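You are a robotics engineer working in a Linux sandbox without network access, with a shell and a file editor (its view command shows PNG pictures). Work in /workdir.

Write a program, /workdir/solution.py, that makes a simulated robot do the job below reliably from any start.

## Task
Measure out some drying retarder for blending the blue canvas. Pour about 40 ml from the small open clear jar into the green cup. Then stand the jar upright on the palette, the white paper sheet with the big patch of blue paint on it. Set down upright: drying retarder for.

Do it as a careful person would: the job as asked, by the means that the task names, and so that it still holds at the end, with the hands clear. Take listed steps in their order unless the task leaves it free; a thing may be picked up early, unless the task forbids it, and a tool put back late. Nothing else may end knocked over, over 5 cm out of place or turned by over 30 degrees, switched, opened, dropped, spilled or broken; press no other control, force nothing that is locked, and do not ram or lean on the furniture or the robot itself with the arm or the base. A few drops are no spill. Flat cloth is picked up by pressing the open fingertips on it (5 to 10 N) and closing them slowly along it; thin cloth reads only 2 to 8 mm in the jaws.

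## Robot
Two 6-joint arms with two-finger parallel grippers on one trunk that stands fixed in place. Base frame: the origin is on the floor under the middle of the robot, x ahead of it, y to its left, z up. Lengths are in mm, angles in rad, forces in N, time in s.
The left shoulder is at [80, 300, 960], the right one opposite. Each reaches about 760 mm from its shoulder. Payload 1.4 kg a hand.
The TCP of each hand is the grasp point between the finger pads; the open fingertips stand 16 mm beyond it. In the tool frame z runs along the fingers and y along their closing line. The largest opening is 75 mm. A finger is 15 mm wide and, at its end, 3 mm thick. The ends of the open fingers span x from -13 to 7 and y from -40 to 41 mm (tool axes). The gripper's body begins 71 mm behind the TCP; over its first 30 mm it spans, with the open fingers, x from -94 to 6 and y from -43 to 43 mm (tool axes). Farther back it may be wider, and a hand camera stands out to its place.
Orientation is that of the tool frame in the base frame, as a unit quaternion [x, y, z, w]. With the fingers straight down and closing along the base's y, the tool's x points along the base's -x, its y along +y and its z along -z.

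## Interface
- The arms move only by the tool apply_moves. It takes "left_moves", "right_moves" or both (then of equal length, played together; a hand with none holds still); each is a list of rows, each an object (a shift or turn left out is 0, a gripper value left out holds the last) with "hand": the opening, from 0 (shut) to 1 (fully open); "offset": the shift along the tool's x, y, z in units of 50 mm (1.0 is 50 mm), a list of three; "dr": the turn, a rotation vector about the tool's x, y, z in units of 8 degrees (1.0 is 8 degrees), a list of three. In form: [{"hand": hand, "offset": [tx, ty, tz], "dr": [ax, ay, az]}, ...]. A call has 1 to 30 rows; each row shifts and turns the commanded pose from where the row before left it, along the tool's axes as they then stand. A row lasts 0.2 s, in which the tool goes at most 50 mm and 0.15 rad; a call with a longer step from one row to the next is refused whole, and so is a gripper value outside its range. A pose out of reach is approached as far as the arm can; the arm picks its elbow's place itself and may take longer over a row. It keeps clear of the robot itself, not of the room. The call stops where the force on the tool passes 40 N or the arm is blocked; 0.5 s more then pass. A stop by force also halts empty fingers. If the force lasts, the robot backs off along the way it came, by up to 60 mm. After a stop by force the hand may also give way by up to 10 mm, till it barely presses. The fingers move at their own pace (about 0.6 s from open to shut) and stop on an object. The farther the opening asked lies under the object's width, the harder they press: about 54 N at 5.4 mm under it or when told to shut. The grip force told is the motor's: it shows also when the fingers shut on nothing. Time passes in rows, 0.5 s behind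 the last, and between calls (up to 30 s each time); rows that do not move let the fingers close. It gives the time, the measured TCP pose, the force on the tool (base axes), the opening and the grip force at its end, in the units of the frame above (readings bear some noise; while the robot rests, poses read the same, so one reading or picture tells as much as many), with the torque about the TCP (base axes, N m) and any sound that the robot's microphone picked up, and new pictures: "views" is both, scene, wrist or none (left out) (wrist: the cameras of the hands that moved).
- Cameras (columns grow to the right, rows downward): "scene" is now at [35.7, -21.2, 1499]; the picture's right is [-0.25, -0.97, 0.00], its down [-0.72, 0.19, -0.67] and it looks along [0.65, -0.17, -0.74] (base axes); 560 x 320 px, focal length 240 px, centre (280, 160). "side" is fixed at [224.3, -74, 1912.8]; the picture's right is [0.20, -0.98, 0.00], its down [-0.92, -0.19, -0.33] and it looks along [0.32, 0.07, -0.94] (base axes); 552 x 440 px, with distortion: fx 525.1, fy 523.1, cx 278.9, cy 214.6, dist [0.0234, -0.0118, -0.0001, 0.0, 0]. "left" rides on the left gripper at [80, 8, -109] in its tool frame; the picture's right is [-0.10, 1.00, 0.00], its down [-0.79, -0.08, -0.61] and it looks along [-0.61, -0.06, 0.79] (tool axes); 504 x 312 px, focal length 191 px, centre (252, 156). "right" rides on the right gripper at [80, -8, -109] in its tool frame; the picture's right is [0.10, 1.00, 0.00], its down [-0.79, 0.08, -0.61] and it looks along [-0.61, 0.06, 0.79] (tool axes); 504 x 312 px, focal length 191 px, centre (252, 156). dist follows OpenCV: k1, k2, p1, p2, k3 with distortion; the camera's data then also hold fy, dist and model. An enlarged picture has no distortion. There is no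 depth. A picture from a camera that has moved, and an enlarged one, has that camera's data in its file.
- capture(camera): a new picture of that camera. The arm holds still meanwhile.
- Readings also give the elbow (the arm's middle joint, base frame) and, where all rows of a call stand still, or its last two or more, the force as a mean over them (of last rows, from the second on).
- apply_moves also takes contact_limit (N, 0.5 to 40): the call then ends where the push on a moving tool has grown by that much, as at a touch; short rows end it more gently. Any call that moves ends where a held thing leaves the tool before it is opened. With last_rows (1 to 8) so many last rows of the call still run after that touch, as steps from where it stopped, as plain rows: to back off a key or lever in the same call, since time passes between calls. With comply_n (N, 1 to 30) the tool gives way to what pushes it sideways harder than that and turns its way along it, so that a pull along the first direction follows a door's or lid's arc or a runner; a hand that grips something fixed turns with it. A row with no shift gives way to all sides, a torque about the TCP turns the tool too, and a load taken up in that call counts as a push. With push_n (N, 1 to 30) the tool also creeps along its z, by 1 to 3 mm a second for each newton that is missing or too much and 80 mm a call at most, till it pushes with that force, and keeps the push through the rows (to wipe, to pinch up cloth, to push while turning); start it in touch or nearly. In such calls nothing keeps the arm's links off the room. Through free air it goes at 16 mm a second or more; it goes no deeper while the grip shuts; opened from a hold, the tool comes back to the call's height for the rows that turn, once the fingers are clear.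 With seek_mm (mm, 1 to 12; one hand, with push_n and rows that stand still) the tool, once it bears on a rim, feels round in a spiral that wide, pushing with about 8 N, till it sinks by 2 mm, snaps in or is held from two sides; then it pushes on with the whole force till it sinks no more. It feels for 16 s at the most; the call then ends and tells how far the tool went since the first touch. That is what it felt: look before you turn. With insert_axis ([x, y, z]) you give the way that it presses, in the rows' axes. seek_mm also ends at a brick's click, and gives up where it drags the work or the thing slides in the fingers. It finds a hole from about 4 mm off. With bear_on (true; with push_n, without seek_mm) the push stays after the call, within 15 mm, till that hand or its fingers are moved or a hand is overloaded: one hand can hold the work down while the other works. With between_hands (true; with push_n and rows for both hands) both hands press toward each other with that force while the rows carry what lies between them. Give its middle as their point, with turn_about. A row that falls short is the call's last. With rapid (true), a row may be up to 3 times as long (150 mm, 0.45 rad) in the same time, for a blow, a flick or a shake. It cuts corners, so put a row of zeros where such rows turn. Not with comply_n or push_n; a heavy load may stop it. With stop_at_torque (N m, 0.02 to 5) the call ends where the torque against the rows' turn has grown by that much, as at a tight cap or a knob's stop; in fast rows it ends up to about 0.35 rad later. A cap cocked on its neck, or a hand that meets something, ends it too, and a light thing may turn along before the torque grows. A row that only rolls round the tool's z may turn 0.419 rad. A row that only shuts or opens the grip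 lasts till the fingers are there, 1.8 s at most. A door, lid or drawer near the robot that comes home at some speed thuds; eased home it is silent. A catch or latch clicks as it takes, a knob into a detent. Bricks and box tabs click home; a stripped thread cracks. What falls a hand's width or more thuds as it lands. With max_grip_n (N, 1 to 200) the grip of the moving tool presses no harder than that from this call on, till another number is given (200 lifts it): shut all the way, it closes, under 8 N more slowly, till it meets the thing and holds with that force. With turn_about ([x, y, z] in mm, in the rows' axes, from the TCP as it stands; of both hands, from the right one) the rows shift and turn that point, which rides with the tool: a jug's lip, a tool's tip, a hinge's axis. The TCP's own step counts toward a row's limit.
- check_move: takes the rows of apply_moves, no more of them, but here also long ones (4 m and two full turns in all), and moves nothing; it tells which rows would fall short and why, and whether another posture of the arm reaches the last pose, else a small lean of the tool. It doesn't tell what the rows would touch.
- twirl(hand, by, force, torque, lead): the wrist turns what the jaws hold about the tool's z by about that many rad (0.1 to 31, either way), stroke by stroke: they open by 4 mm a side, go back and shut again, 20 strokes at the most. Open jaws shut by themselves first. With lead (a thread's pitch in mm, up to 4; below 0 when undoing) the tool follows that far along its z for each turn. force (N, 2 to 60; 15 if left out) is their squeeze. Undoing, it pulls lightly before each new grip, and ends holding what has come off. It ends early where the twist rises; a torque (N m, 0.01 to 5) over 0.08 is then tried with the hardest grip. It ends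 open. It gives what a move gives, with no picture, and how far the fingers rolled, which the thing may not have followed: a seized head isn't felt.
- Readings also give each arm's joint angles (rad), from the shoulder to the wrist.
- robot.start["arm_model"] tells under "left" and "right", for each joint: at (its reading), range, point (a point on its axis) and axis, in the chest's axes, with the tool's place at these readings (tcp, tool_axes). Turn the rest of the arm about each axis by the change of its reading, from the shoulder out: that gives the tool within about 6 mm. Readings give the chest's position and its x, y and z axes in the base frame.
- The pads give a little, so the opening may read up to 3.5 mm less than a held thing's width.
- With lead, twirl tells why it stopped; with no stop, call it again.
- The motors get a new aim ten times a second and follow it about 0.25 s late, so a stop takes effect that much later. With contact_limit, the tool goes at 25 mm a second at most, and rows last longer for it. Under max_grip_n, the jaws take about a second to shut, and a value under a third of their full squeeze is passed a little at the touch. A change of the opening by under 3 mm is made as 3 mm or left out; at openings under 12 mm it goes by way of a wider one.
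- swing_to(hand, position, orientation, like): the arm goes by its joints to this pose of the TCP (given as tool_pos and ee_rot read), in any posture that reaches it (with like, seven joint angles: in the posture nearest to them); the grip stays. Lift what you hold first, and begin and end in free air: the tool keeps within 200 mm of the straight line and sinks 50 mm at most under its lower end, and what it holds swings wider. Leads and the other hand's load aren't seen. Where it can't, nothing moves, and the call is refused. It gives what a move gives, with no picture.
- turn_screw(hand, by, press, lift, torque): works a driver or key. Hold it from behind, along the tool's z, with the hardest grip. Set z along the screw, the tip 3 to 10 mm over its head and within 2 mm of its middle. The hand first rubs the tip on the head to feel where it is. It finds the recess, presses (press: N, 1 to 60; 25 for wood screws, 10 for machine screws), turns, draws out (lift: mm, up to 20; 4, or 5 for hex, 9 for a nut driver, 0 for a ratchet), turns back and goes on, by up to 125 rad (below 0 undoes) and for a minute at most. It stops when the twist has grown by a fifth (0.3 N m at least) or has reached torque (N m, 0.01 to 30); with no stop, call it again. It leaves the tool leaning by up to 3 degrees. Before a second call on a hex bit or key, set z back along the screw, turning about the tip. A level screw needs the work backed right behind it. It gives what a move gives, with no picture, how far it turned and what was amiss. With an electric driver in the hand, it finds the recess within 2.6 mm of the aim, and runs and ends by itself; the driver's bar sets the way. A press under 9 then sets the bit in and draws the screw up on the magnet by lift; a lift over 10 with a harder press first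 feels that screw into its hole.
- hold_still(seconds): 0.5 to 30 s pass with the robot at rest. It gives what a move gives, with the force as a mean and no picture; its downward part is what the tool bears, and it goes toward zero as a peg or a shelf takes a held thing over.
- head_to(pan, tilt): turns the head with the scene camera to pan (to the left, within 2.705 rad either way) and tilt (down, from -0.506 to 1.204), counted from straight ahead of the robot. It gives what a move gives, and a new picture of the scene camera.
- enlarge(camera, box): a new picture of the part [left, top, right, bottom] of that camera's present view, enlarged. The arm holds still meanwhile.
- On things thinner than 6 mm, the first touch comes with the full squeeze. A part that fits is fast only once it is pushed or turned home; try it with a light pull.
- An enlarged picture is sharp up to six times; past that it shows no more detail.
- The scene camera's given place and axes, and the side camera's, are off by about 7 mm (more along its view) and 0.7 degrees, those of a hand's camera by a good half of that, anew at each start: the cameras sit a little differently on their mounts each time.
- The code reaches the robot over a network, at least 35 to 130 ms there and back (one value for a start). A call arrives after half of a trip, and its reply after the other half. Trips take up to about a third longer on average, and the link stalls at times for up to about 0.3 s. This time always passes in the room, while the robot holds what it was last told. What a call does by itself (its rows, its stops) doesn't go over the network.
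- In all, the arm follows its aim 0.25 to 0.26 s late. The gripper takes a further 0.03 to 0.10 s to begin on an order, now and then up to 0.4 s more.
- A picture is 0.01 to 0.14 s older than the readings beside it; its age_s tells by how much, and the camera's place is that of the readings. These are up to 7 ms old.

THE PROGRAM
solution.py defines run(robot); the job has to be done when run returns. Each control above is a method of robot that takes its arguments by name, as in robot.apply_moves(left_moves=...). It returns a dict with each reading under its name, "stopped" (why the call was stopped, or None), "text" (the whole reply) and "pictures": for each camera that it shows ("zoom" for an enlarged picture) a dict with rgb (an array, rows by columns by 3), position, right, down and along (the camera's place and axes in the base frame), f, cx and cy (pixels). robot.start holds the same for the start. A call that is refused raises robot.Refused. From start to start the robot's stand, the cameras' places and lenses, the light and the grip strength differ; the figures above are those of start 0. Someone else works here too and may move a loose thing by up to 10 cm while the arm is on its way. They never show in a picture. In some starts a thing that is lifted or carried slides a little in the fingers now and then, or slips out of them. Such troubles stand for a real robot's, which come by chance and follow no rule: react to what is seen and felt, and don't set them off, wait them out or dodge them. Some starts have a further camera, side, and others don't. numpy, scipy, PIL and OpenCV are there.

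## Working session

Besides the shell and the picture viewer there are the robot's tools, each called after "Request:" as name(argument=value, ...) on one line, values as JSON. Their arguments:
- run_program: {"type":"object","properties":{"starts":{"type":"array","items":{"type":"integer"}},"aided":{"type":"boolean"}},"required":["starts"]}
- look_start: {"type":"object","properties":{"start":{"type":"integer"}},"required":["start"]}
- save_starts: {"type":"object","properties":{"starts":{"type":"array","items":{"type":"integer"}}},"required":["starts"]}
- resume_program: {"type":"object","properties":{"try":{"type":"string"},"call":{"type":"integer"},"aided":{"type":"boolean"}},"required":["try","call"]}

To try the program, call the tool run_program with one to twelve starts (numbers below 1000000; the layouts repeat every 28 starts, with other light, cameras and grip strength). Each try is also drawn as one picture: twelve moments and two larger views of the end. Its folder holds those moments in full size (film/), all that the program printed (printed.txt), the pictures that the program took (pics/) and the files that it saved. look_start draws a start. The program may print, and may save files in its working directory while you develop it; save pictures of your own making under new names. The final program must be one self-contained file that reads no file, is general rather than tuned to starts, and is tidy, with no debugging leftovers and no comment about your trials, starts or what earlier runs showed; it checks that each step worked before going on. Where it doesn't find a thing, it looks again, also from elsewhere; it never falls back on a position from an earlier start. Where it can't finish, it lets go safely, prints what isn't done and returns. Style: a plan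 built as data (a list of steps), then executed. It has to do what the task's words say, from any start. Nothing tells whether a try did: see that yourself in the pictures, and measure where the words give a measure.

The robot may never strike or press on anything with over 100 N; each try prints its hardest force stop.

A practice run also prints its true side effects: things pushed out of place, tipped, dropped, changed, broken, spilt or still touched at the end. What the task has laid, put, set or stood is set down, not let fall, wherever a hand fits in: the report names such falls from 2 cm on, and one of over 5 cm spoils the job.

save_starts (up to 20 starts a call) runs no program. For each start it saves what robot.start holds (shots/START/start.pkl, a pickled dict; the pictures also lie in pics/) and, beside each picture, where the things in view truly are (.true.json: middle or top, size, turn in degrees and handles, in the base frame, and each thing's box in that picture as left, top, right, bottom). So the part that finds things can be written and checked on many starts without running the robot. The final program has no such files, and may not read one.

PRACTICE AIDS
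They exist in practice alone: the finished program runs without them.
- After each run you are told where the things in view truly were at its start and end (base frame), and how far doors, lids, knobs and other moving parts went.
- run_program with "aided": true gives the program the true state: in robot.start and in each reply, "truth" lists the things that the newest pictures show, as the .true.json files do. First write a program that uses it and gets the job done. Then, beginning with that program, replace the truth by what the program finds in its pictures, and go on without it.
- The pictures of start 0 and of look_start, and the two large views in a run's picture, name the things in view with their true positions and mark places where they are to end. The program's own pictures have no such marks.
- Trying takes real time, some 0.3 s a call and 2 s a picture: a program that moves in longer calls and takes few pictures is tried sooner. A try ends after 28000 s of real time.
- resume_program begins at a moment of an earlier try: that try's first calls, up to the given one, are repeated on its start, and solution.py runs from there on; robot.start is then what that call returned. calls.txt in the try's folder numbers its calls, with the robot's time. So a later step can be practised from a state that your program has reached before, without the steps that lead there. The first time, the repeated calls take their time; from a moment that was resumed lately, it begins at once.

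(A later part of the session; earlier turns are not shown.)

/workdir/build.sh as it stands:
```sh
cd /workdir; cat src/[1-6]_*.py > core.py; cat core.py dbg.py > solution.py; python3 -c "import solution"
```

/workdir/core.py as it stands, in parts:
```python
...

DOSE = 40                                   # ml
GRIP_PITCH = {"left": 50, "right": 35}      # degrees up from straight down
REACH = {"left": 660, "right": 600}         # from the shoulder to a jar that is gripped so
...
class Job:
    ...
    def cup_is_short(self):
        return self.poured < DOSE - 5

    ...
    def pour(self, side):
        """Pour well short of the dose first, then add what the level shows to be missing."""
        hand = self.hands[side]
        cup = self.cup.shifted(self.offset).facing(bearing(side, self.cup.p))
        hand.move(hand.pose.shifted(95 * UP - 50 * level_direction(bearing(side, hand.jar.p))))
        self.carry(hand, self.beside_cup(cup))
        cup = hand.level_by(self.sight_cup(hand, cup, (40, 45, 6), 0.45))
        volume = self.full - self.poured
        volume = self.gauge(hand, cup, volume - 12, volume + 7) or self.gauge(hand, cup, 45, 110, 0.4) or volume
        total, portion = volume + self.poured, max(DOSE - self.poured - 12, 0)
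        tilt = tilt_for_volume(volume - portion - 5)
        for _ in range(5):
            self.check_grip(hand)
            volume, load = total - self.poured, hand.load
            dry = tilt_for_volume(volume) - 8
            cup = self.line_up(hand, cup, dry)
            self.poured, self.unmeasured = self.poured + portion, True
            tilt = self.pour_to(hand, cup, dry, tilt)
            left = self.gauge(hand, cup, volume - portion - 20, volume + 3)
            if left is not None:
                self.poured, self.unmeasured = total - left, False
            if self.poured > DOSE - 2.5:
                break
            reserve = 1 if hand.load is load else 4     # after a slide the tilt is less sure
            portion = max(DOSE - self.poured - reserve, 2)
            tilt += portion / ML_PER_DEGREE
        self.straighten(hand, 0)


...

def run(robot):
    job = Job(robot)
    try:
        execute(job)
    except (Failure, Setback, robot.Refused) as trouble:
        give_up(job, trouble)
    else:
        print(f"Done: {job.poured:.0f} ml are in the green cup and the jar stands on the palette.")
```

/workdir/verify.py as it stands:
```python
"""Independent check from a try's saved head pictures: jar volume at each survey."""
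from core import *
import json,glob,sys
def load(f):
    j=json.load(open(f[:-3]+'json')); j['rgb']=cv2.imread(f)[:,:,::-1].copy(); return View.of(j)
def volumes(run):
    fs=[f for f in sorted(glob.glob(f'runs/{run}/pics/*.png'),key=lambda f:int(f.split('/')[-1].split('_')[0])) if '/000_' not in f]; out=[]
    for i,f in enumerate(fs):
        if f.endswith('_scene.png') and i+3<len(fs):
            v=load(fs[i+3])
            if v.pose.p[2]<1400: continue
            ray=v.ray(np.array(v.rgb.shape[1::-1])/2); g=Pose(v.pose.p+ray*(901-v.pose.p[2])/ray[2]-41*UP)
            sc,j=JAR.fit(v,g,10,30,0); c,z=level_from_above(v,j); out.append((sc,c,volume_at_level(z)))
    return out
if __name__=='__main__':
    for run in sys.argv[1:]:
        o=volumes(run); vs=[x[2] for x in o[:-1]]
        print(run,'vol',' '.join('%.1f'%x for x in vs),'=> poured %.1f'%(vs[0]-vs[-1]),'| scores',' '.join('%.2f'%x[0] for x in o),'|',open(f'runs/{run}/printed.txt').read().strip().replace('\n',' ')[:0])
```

```bash
cd /workdir && python3 verify.py $(cd runs; ls -d 025_*); for s in 59 112; do echo == $s; grep -v "  fit" runs/025_start$s/log.txt | cut -c1-190; done
```

```text
025_start112 vol 110.8 107.5 108.1 69.5 => poured 41.3 | scores 0.48 0.50 0.51 0.51 0.52 | 
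025_start54 vol 85.5 46.5 => poured 39.0 | scores 0.45 0.43 0.51 | 
025_start59 vol 95.7 55.7 55.7 => poured 40.0 | scores 0.47 0.45 0.47 0.51 | 
025_start84 vol 82.6 43.2 => poured 39.3 | scores 0.49 0.49 0.50 | 
025_start87 vol 100.6 61.6 => poured 39.0 | scores 0.47 0.46 0.49 | 
025_start90 vol 104.9 63.6 63.6 64.5 => poured 40.3 | scores 0.49 0.50 0.48 0.50 0.55 | 
== 59
1 mount_error 0.81 [-4.   4.1  1.8]
4 mount_error 0.89 [ 4.2 -3.3  0.5]
10 level_from_above 0.039 95.3
10 survey poured 0.0 jar [ 541.3 -112.8  865.9] cup [577.1 204.1 867. ] spot [ 595.1 -302.9  865.9] ([543.0, -119.0, 901.0], 0)
27 check_load [ 5.9 -0.6 32.3] open 65.6 ([543.0, -118.0, 901.0], 0)
32 check_load [ 5.9 -0.6 32.3] open 65.6 ([543.0, -118.0, 937.0], 0)
39 check_load [ 5.9 -0.6 32.3] open 65.6 ([468.0, 108.0, 1030.0], 19)
39 level_in_hand 0.61 91.5
40 check_load [ 5.9 -0.6 32.3] open 65.6 ([468.0, 108.0, 1030.0], 19)
43 check_load [ 5.9 -0.6 32.3] open 65.6 ([562.0, 137.0, 1019.0], 52)
48 check_load [ 5.9 -0.6 32.3] open 65.6 ([565.0, 139.0, 1014.0], 67)
53 check_load [ 5.9 -0.6 32.3] open 65.6 ([566.0, 140.0, 1017.0], 70)
54 pour_to goal 71.7 reached 71.8
59 check_load [ 5.9 -0.6 32.3] open 65.6 ([475.0, 113.0, 1034.0], 19)
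59 level_in_hand 0.67 69.8
60 check_load [ 5.9 -0.6 32.3] open 65.6 ([475.0, 113.0, 1034.0], 19)
65 check_load [ 6.8 -0.7 32.1] open 64.9 ([563.0, 136.0, 1018.0], 58)
69 check_load [ 6.8 -0.7 32.1] open 64.9 ([565.0, 141.0, 1013.0], 72)
73 check_load [ 6.8 -0.7 32.1] open 64.9 ([565.0, 143.0, 1016.0], 75)
74 pour_to goal 76.4 reached 76.3
79 check_load [ 6.8 -0.7 32.1] open 64.9 ([473.0, 112.0, 1033.0], 18)
79 level_in_hand 0.64 51.9
83 check_load [ 6.8 -0.7 32.1] open 64.9 ([543.0, -118.0, 947.0], 2)
85 aim 12.8 ([544.0, -121.0, 901.0], 1)
86 aim 4.1 ([545.0, -121.0, 901.0], 1)
86 let_go ([545.0, -121.0, 901.0], 1)
94 level_from_above 0.026 55.7
94 survey poured 39.7 jar [ 544.8 -115.6  864.1] cup [576.4 203.8 867.9] spot [ 596.9 -304.3  864.1] ([545.0, -121.0, 901.0], 0)
110 check_load [ 8.2 -0.  35.4] open 65.3 ([545.0, -122.0, 901.0], 0)
117 check_load [10.2 -0.4 56.1] open 64.3 ([543.0, -121.0, 916.0], 1)
117 SETBACK the jar has slid too far in the fingers ([543.0, -121.0, 916.0], 1)
118 aim 12.3 ([542.0, -121.0, 901.0], 0)
119 aim 4.2 ([541.0, -121.0, 901.0], 0)
119 let_go ([541.0, -121.0, 901.0], 0)
127 level_from_above 0.026 55.4
127 survey poured 39.7 jar [ 542.5 -115.1  862.9] cup [577.2 204.2 866.8] spot [ 598.2 -304.8  862.9] ([542.0, -121.0, 901.0], 0)
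143 check_load [ 5.9  0.2 34.8] open 65.3 ([542.0, -121.0, 901.0], 0)
146 check_load [ 5.9  0.2 34.8] open 65.3 ([541.0, -121.0, 932.0], 1)
159 check_load [ 7.3  0.2 34.9] open 64.3 ([592.0, -315.0, 948.0], 1)
162 aim 12.0 ([602.0, -316.0, 902.0], 2)
163 aim 4.4 ([605.0, -317.0, 903.0], 3)
163 let_go ([605.0, -317.0, 903.0], 3)
171 level_from_above 0.142 165.8
171 survey poured 39.7 jar [ 606.5 -311.5  861.3] cup [577.2 204.1 866.8] spot [ 598.2 -304.8  862.9] ([605.0, -317.0, 901.0], 0)
171 t 220.6
== 112
1 mount_error 0.83 [-4.1  0.3  2.4]
4 mount_error 0.87 [ 4.  -5.5 -3.8]
10 level_from_above 0.048 110.8
10 survey poured 0.0 jar [ 547.7 -118.   869.3] cup [578.3 199.4 869.7] spot [ 607.8 -310.8  869.3] ([543.0, -119.0, 901.0], 0)
31 check_load [ 5.1 -1.2 40.4] open 65.5 ([544.0, -119.0, 901.0], 0)
35 check_load [ 5.1 -1.2 40.4] open 65.5 ([545.0, -120.0, 933.0], 0)
37 | heard: thud
37 | stopped in row 6 (left hand): the held thing left the tool; the commanded pose is now the measured one
37 SETBACK the jar slipped out of the fingers ([514.0, -46.0, 901.0], 0)
37 let_go ([514.0, -46.0, 901.0], 0)
45 level_from_above 0.045 107.5
45 survey poured 0.0 jar [518.7 -45.8 868.2] cup [578.3 199.4 869.7] spot [ 609.  -311.6  868.2] ([514.0, -46.0, 901.0], 0)
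60 check_load [ 7.6 -0.2 34.2] open 65.1 ([514.0, -45.0, 901.0], 0)
63 check_load [ 7.6 -0.2 34.2] open 65.1 ([516.0, -45.0, 935.0], 1)
64 | stopped in row 5 (left hand): the held thing left the tool; the commanded pose is now the measured one
64 SETBACK the jar slipped out of the fingers ([512.0, -38.0, 901.0], 0)
64 let_go ([512.0, -38.0, 901.0], 0)
72 level_from_above 0.044 108.1
72 survey poured 0.0 jar [516.  -37.5 869.3] cup [577.9 199.3 869.8] spot [ 608.  -311.   869.3] ([512.0, -38.0, 901.0], 0)
89 check_load [ 6.5 -0.5 34. ] open 64.0 ([512.0, -39.0, 901.0], 0)
92 check_load [ 6.5 -0.5 34. ] open 64.0 ([512.0, -39.0, 931.0], 1)
99 check_load [ 6.2 -0.2 35.8] open 64.0 ([470.0, 113.0, 1031.0], 17)
99 level_in_hand 0.56 105.6
100 check_load [ 6.2 -0.2 35.8] open 64.0 ([470.0, 113.0, 1031.0], 17)
103 check_load [ 6.2 -0.2 35.8] open 64.0 ([564.0, 146.0, 1016.0], 51)
107 check_load [ 6.2 -0.2 35.8] open 64.0 ([561.0, 143.0, 1017.0], 65)
111 check_load [ 6.2 -0.2 35.8] open 64.0 ([561.0, 143.0, 1019.0], 68)
112 pour_to goal 68.0 reached 68.0
115 check_load [ 6.2 -0.2 35.8] open 64.0 ([476.0, 113.0, 1035.0], 19)
115 level_in_hand 0.64 78.3
116 check_load [ 6.2 -0.2 35.8] open 64.0 ([476.0, 113.0, 1035.0], 19)
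120 check_load [ 6.2 -0.2 35.8] open 64.0 ([562.0, 143.0, 1014.0], 58)
124 check_load [ 6.2 -0.2 35.8] open 64.0 ([561.0, 143.0, 1013.0], 68)
128 check_load [ 6.2 -0.2 35.8] open 64.0 ([563.0, 142.0, 1013.0], 71)
129 pour_to goal 71.2 reached 71.1
135 check_load [ 6.2 -0.2 35.8] open 64.0 ([474.0, 111.0, 1038.0], 19)
135 level_in_hand 0.60 65.6
139 check_load [ 5.8 -0.4 40.5] open 64.0 ([515.0, -39.0, 944.0], 4)
141 aim 15.5 ([512.0, -39.0, 902.0], 2)
142 aim 4.8 ([512.0, -39.0, 902.0], 3)
142 let_go ([512.0, -39.0, 902.0], 3)
150 level_from_above 0.034 69.8
150 survey poured 40.0 jar [517.6 -39.2 868.7] cup [578.2 199.4 869.7] spot [ 608.8 -311.5  868.7] ([514.0, -39.0, 901.0], 0)
166 check_load [ 9.3 -0.1 33.6] open 64.8 ([514.0, -39.0, 901.0], 0)
169 check_load [ 9.3 -0.1 33.6] open 64.8 ([515.0, -39.0, 932.0], 1)
172 check_load [ 9.9 -0.2 34.6] open 64.0 ([514.0, -39.0, 949.0], 1)
184 check_load [14.3 -0.  34. ] open 63.0 ([564.0, -213.0, 953.0], 4)
188 check_load [19.  -0.8 31.4] open 62.3 ([578.0, -249.0, 951.0], 3)
192 check_load [19.  -0.8 31.4] open 62.3 ([601.0, -299.0, 951.0], 1)
195 aim 9.6 ([595.0, -301.0, 902.0], 2)
196 aim 15.1 ([595.0, -301.0, 902.0], 2)
197 aim 5.4 ([595.0, -301.0, 902.0], 2)
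197 let_go ([595.0, -301.0, 902.0], 2)
205 level_from_above 0.158 167.1
205 survey poured 40.0 jar [ 602.8 -300.2  868.4] cup [578.9 199.7 869. ] spot [ 615.7 -304.1  868.4] ([595.0, -301.0, 901.0], 0)
205 t 253.7
```

```bash
cd /workdir && for s in 90 84; do echo == $s; grep -v "  fit" runs/025_start$s/log.txt | cut -c1-190; done
```

```text
== 90
1 mount_error 0.80 [-3.7  3.8  0.6]
4 mount_error 0.81 [-9.   4.   8.2]
10 level_from_above 0.049 104.9
10 survey poured 0.0 jar [ 549.2 -119.5  858.5] cup [584.3 197.3 861.8] spot [ 604.1 -312.2  858.5] ([543.0, -119.0, 901.0], 0)
27 check_load [ 4.8 -0.8 34.5] open 65.7 ([543.0, -119.0, 901.0], 0)
30 check_load [ 4.8 -0.8 34.5] open 65.7 ([544.0, -119.0, 937.0], 0)
37 check_load [ 4.8 -0.8 34.5] open 65.7 ([471.0, 109.0, 1036.0], 20)
37 level_in_hand 0.56 103.3
38 check_load [ 7.7 -0.5 35.3] open 65.7 ([471.0, 109.0, 1036.0], 20)
42 check_load [ 8.1 -0.8 34.8] open 64.8 ([565.0, 142.0, 1025.0], 51)
48 check_load [ 8.1 -0.8 34.8] open 64.8 ([563.0, 142.0, 1030.0], 65)
52 check_load [ 8.1 -0.8 34.8] open 64.8 ([564.0, 143.0, 1033.0], 68)
53 pour_to goal 68.6 reached 68.7
60 check_load [12.9 -0.8 34.1] open 63.8 ([469.0, 115.0, 1039.0], 16)
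60 level_in_hand 0.60 79.3
61 check_load [12.9 -0.8 34.1] open 63.8 ([469.0, 115.0, 1039.0], 16)
65 check_load [20.6 -0.6 35.9] open 62.3 ([558.0, 142.0, 1019.0], 56)
70 check_load [23.3 -0.6 39.4] open 61.9 ([562.0, 142.0, 1015.0], 72)
73 check_load [23.3 -0.6 39.4] open 61.9 ([562.0, 143.0, 1016.0], 72)
74 pour_to goal 72.0 reached 71.8
78 check_load [23.3 -0.6 39.4] open 61.9 ([475.0, 113.0, 1035.0], 20)
78 level_in_hand 0.49 62.4
82 check_load [26.8 -0.6 42.9] open 61.6 ([515.0, -92.0, 948.0], 4)
84 aim 12.1 ([527.0, -103.0, 901.0], 1)
85 aim 4.5 ([527.0, -103.0, 902.0], 1)
85 let_go ([527.0, -103.0, 902.0], 1)
93 level_from_above 0.037 63.9
93 survey poured 40.9 jar [ 534.1 -104.2  857.8] cup [584.5 196.8 861.9] spot [ 604.6 -312.4  857.8] ([527.0, -104.0, 901.0], 0)
107 check_load [ 5.4  0.8 34.2] open 64.6 ([527.0, -104.0, 901.0], 0)
112 check_load [ 8.  -0.4 53.7] open 64.8 ([527.0, -104.0, 912.0], 1)
112 SETBACK the jar has slid too far in the fingers ([527.0, -104.0, 912.0], 1)
113 aim 11.0 ([528.0, -104.0, 901.0], 0)
114 aim 4.6 ([528.0, -104.0, 901.0], 0)
114 let_go ([528.0, -104.0, 901.0], 0)
122 level_from_above 0.035 63.9
122 survey poured 40.9 jar [ 535.1 -104.   857.9] cup [584.2 196.8 862.1] spot [ 604.6 -312.4  857.9] ([528.0, -104.0, 901.0], 0)
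135 check_load [ 7.8  0.1 32.8] open 64.4 ([529.0, -106.0, 901.0], 0)
141 check_load [ 9.3 -0.2 50.3] open 64.2 ([530.0, -106.0, 920.0], 2)
141 SETBACK the jar has slid too far in the fingers ([530.0, -106.0, 920.0], 2)
144 aim 11.6 ([533.0, -103.0, 901.0], 1)
145 aim 4.5 ([533.0, -103.0, 901.0], 1)
145 let_go ([533.0, -103.0, 901.0], 1)
153 level_from_above 0.033 64.5
153 survey poured 40.9 jar [ 538.6 -102.9  858.9] cup [584.  196.7 862.4] spot [ 603.5 -311.9  858.9] ([533.0, -103.0, 901.0], 0)
168 check_load [ 6.8  0.3 34.1] open 64.4 ([533.0, -103.0, 901.0], 0)
171 check_load [ 6.8  0.3 34.1] open 64.4 ([533.0, -103.0, 931.0], 1)
184 check_load [ 6.8  0.3 34.1] open 64.4 ([598.0, -307.0, 953.0], 1)
189 aim 10.8 ([600.0, -308.0, 902.0], 2)
190 aim 4.3 ([600.0, -308.0, 902.0], 2)
190 let_go ([600.0, -308.0, 902.0], 2)
198 level_from_above 0.153 165.8
198 survey poured 40.9 jar [ 606.2 -308.7  858.2] cup [584.1 196.7 862.3] spot [ 610.8 -305.9  858.2] ([601.0, -308.0, 901.0], 0)
198 t 257.6
== 84
1 mount_error 0.81 [-3.6 -1.5  8.4]
4 mount_error 0.91 [ 1.6 -1.  -2. ]
10 level_from_above 0.033 82.2
10 survey poured 0.0 jar [ 543.7 -114.8  864.5] cup [579.2 202.  864.9] spot [ 599.2 -305.   864.5] ([543.0, -119.0, 901.0], 0)
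23 check_load [ 6.5 -0.7 34.5] open 65.5 ([543.0, -119.0, 901.0], 0)
26 check_load [ 6.5 -0.7 34.5] open 65.5 ([544.0, -120.0, 936.0], 1)
34 check_load [ 6.8 -1.  34.1] open 65.0 ([469.0, 111.0, 1034.0], 20)
34 level_in_hand 0.71 79.1
35 check_load [ 6.8 -1.  34.1] open 65.0 ([469.0, 111.0, 1034.0], 20)
40 check_load [10.  -0.6 34.4] open 64.6 ([559.0, 144.0, 1018.0], 57)
45 check_load [10.  -0.6 34.4] open 64.3 ([560.0, 143.0, 1016.0], 72)
49 check_load [10.  -0.6 34.4] open 64.3 ([561.0, 143.0, 1019.0], 75)
50 pour_to goal 75.3 reached 75.3
57 check_load [10.7 -0.8 34.6] open 64.1 ([473.0, 111.0, 1035.0], 19)
57 level_in_hand 0.60 53.0
58 check_load [10.7 -0.8 34.6] open 64.1 ([473.0, 111.0, 1035.0], 19)
62 check_load [11.  -0.8 35.6] open 64.1 ([560.0, 142.0, 1018.0], 63)
66 check_load [11.  -0.8 35.6] open 64.1 ([560.0, 144.0, 1017.0], 75)
70 check_load [11.  -0.8 35.6] open 64.1 ([561.0, 145.0, 1018.0], 78)
71 pour_to goal 78.0 reached 78.0
74 check_load [11.  -0.8 35.6] open 64.1 ([477.0, 112.0, 1035.0], 19)
74 level_in_hand 0.69 43.7
75 check_load [11.  -0.8 35.6] open 64.1 ([477.0, 112.0, 1035.0], 19)
79 check_load [11.  -0.8 35.6] open 64.1 ([561.0, 147.0, 1010.0], 67)
84 check_load [11.  -0.8 35.6] open 64.1 ([558.0, 142.0, 1020.0], 75)
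88 check_load [11.  -0.8 35.6] open 64.1 ([559.0, 143.0, 1022.0], 78)
89 pour_to goal 78.5 reached 78.6
93 check_load [10.5 -0.8 36.4] open 64.1 ([472.0, 113.0, 1037.0], 17)
93 level_in_hand 0.62 41.7
94 check_load [10.5 -0.8 36.4] open 64.1 ([472.0, 113.0, 1037.0], 17)
98 check_load [10.5 -0.8 36.4] open 64.1 ([561.0, 144.0, 1009.0], 66)
102 check_load [10.5 -0.8 36.4] open 64.1 ([560.0, 144.0, 1019.0], 75)
106 check_load [10.5 -0.8 36.4] open 64.1 ([561.0, 145.0, 1021.0], 78)
107 pour_to goal 79.1 reached 79.1
113 check_load [ 8.2 -1.2 41.5] open 64.1 ([471.0, 113.0, 1030.0], 11)
113 level_in_hand 0.58 39.7
117 check_load [11.1 -0.6 44.2] open 64.1 ([496.0, -76.0, 946.0], 8)
120 aim 12.5 ([495.0, -75.0, 903.0], 4)
121 aim 4.5 ([495.0, -75.0, 903.0], 4)
121 let_go ([495.0, -75.0, 903.0], 4)
129 level_from_above 0.032 43.2
129 survey poured 39.4 jar [499.1 -73.  863.9] cup [579.2 202.  864.9] spot [ 599.7 -305.5  863.9] ([498.0, -77.0, 901.0], 0)
146 check_load [ 6.   0.2 30.9] open 65.8 ([497.0, -76.0, 901.0], 0)
148 check_load [ 6.   0.2 30.9] open 65.8 ([497.0, -76.0, 932.0], 1)
163 check_load [ 6.   0.2 30.9] open 65.8 ([594.0, -297.0, 949.0], 1)
166 aim 12.2 ([602.0, -300.0, 902.0], 2)
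167 aim 4.8 ([603.0, -300.0, 902.0], 2)
167 let_go ([603.0, -300.0, 902.0], 2)
175 level_from_above 0.135 164.8
175 survey poured 39.4 jar [ 605.5 -295.6  862.2] cup [579.7 202.2 864.3] spot [ 612.5 -296.1  862.2] ([603.0, -300.0, 901.0], 0)
175 t 238.8
```

```bash
cd /workdir && python3 - <<'E'
import re
p='src/5_job.py'; s=open(p).read()
s=s.replace("DOSE = 40                                   # ml\n","DOSE, TOLERANCE = 40, 5                     # ml\n")
s=s.replace("return self.poured < DOSE - 5","return self.poured < DOSE - TOLERANCE")
s=s.replace("if self.poured > DOSE - 2.5:","if self.poured > DOSE - TOLERANCE / 2:")
open(p,'w').write(s)
p='src/6_plan.py'; s=open(p).read()
s=s.replace('''def run(robot):''','''def report(job):
    print(f"The green cup holds {job.poured:.0f} ml and the jar stands on the palette.")
    if job.poured > DOSE + TOLERANCE:
        print(f"Not done as asked: that is more than {DOSE} ml.")


def run(robot):''')
s=s.replace('''        print(f"Done: {job.poured:.0f} ml are in the green cup and the jar stands on the palette.")''','''        report(job)''')
open(p,'w').write(s)
E
sh build.sh; cp core.py solution.py; tail -c 200 solution.py | cat -A | tail -5; python3 -m pyflakes solution.py 2>&1 | head; awk 'length>120' solution.py | wc -l; wc -l solution.py; grep -n "open(\|pickle\|truth\|trial\|start[0-9 ]" solution.py
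```

```text
        execute(job)$
    except (Failure, Setback, robot.Refused) as trouble:$
        give_up(job, trouble)$
    else:$
        report(job)$
python3.13: No module named pyflakes
0
1004 solution.py
805:            start = Pose(np.append(hand.jar.p[:2], goal.p[2]), hand.jar.R)
873:        hand.follow([self.over_cup(cup, start + share * (end - start)) @ hand.load.inv() for share in eased(count)])
```

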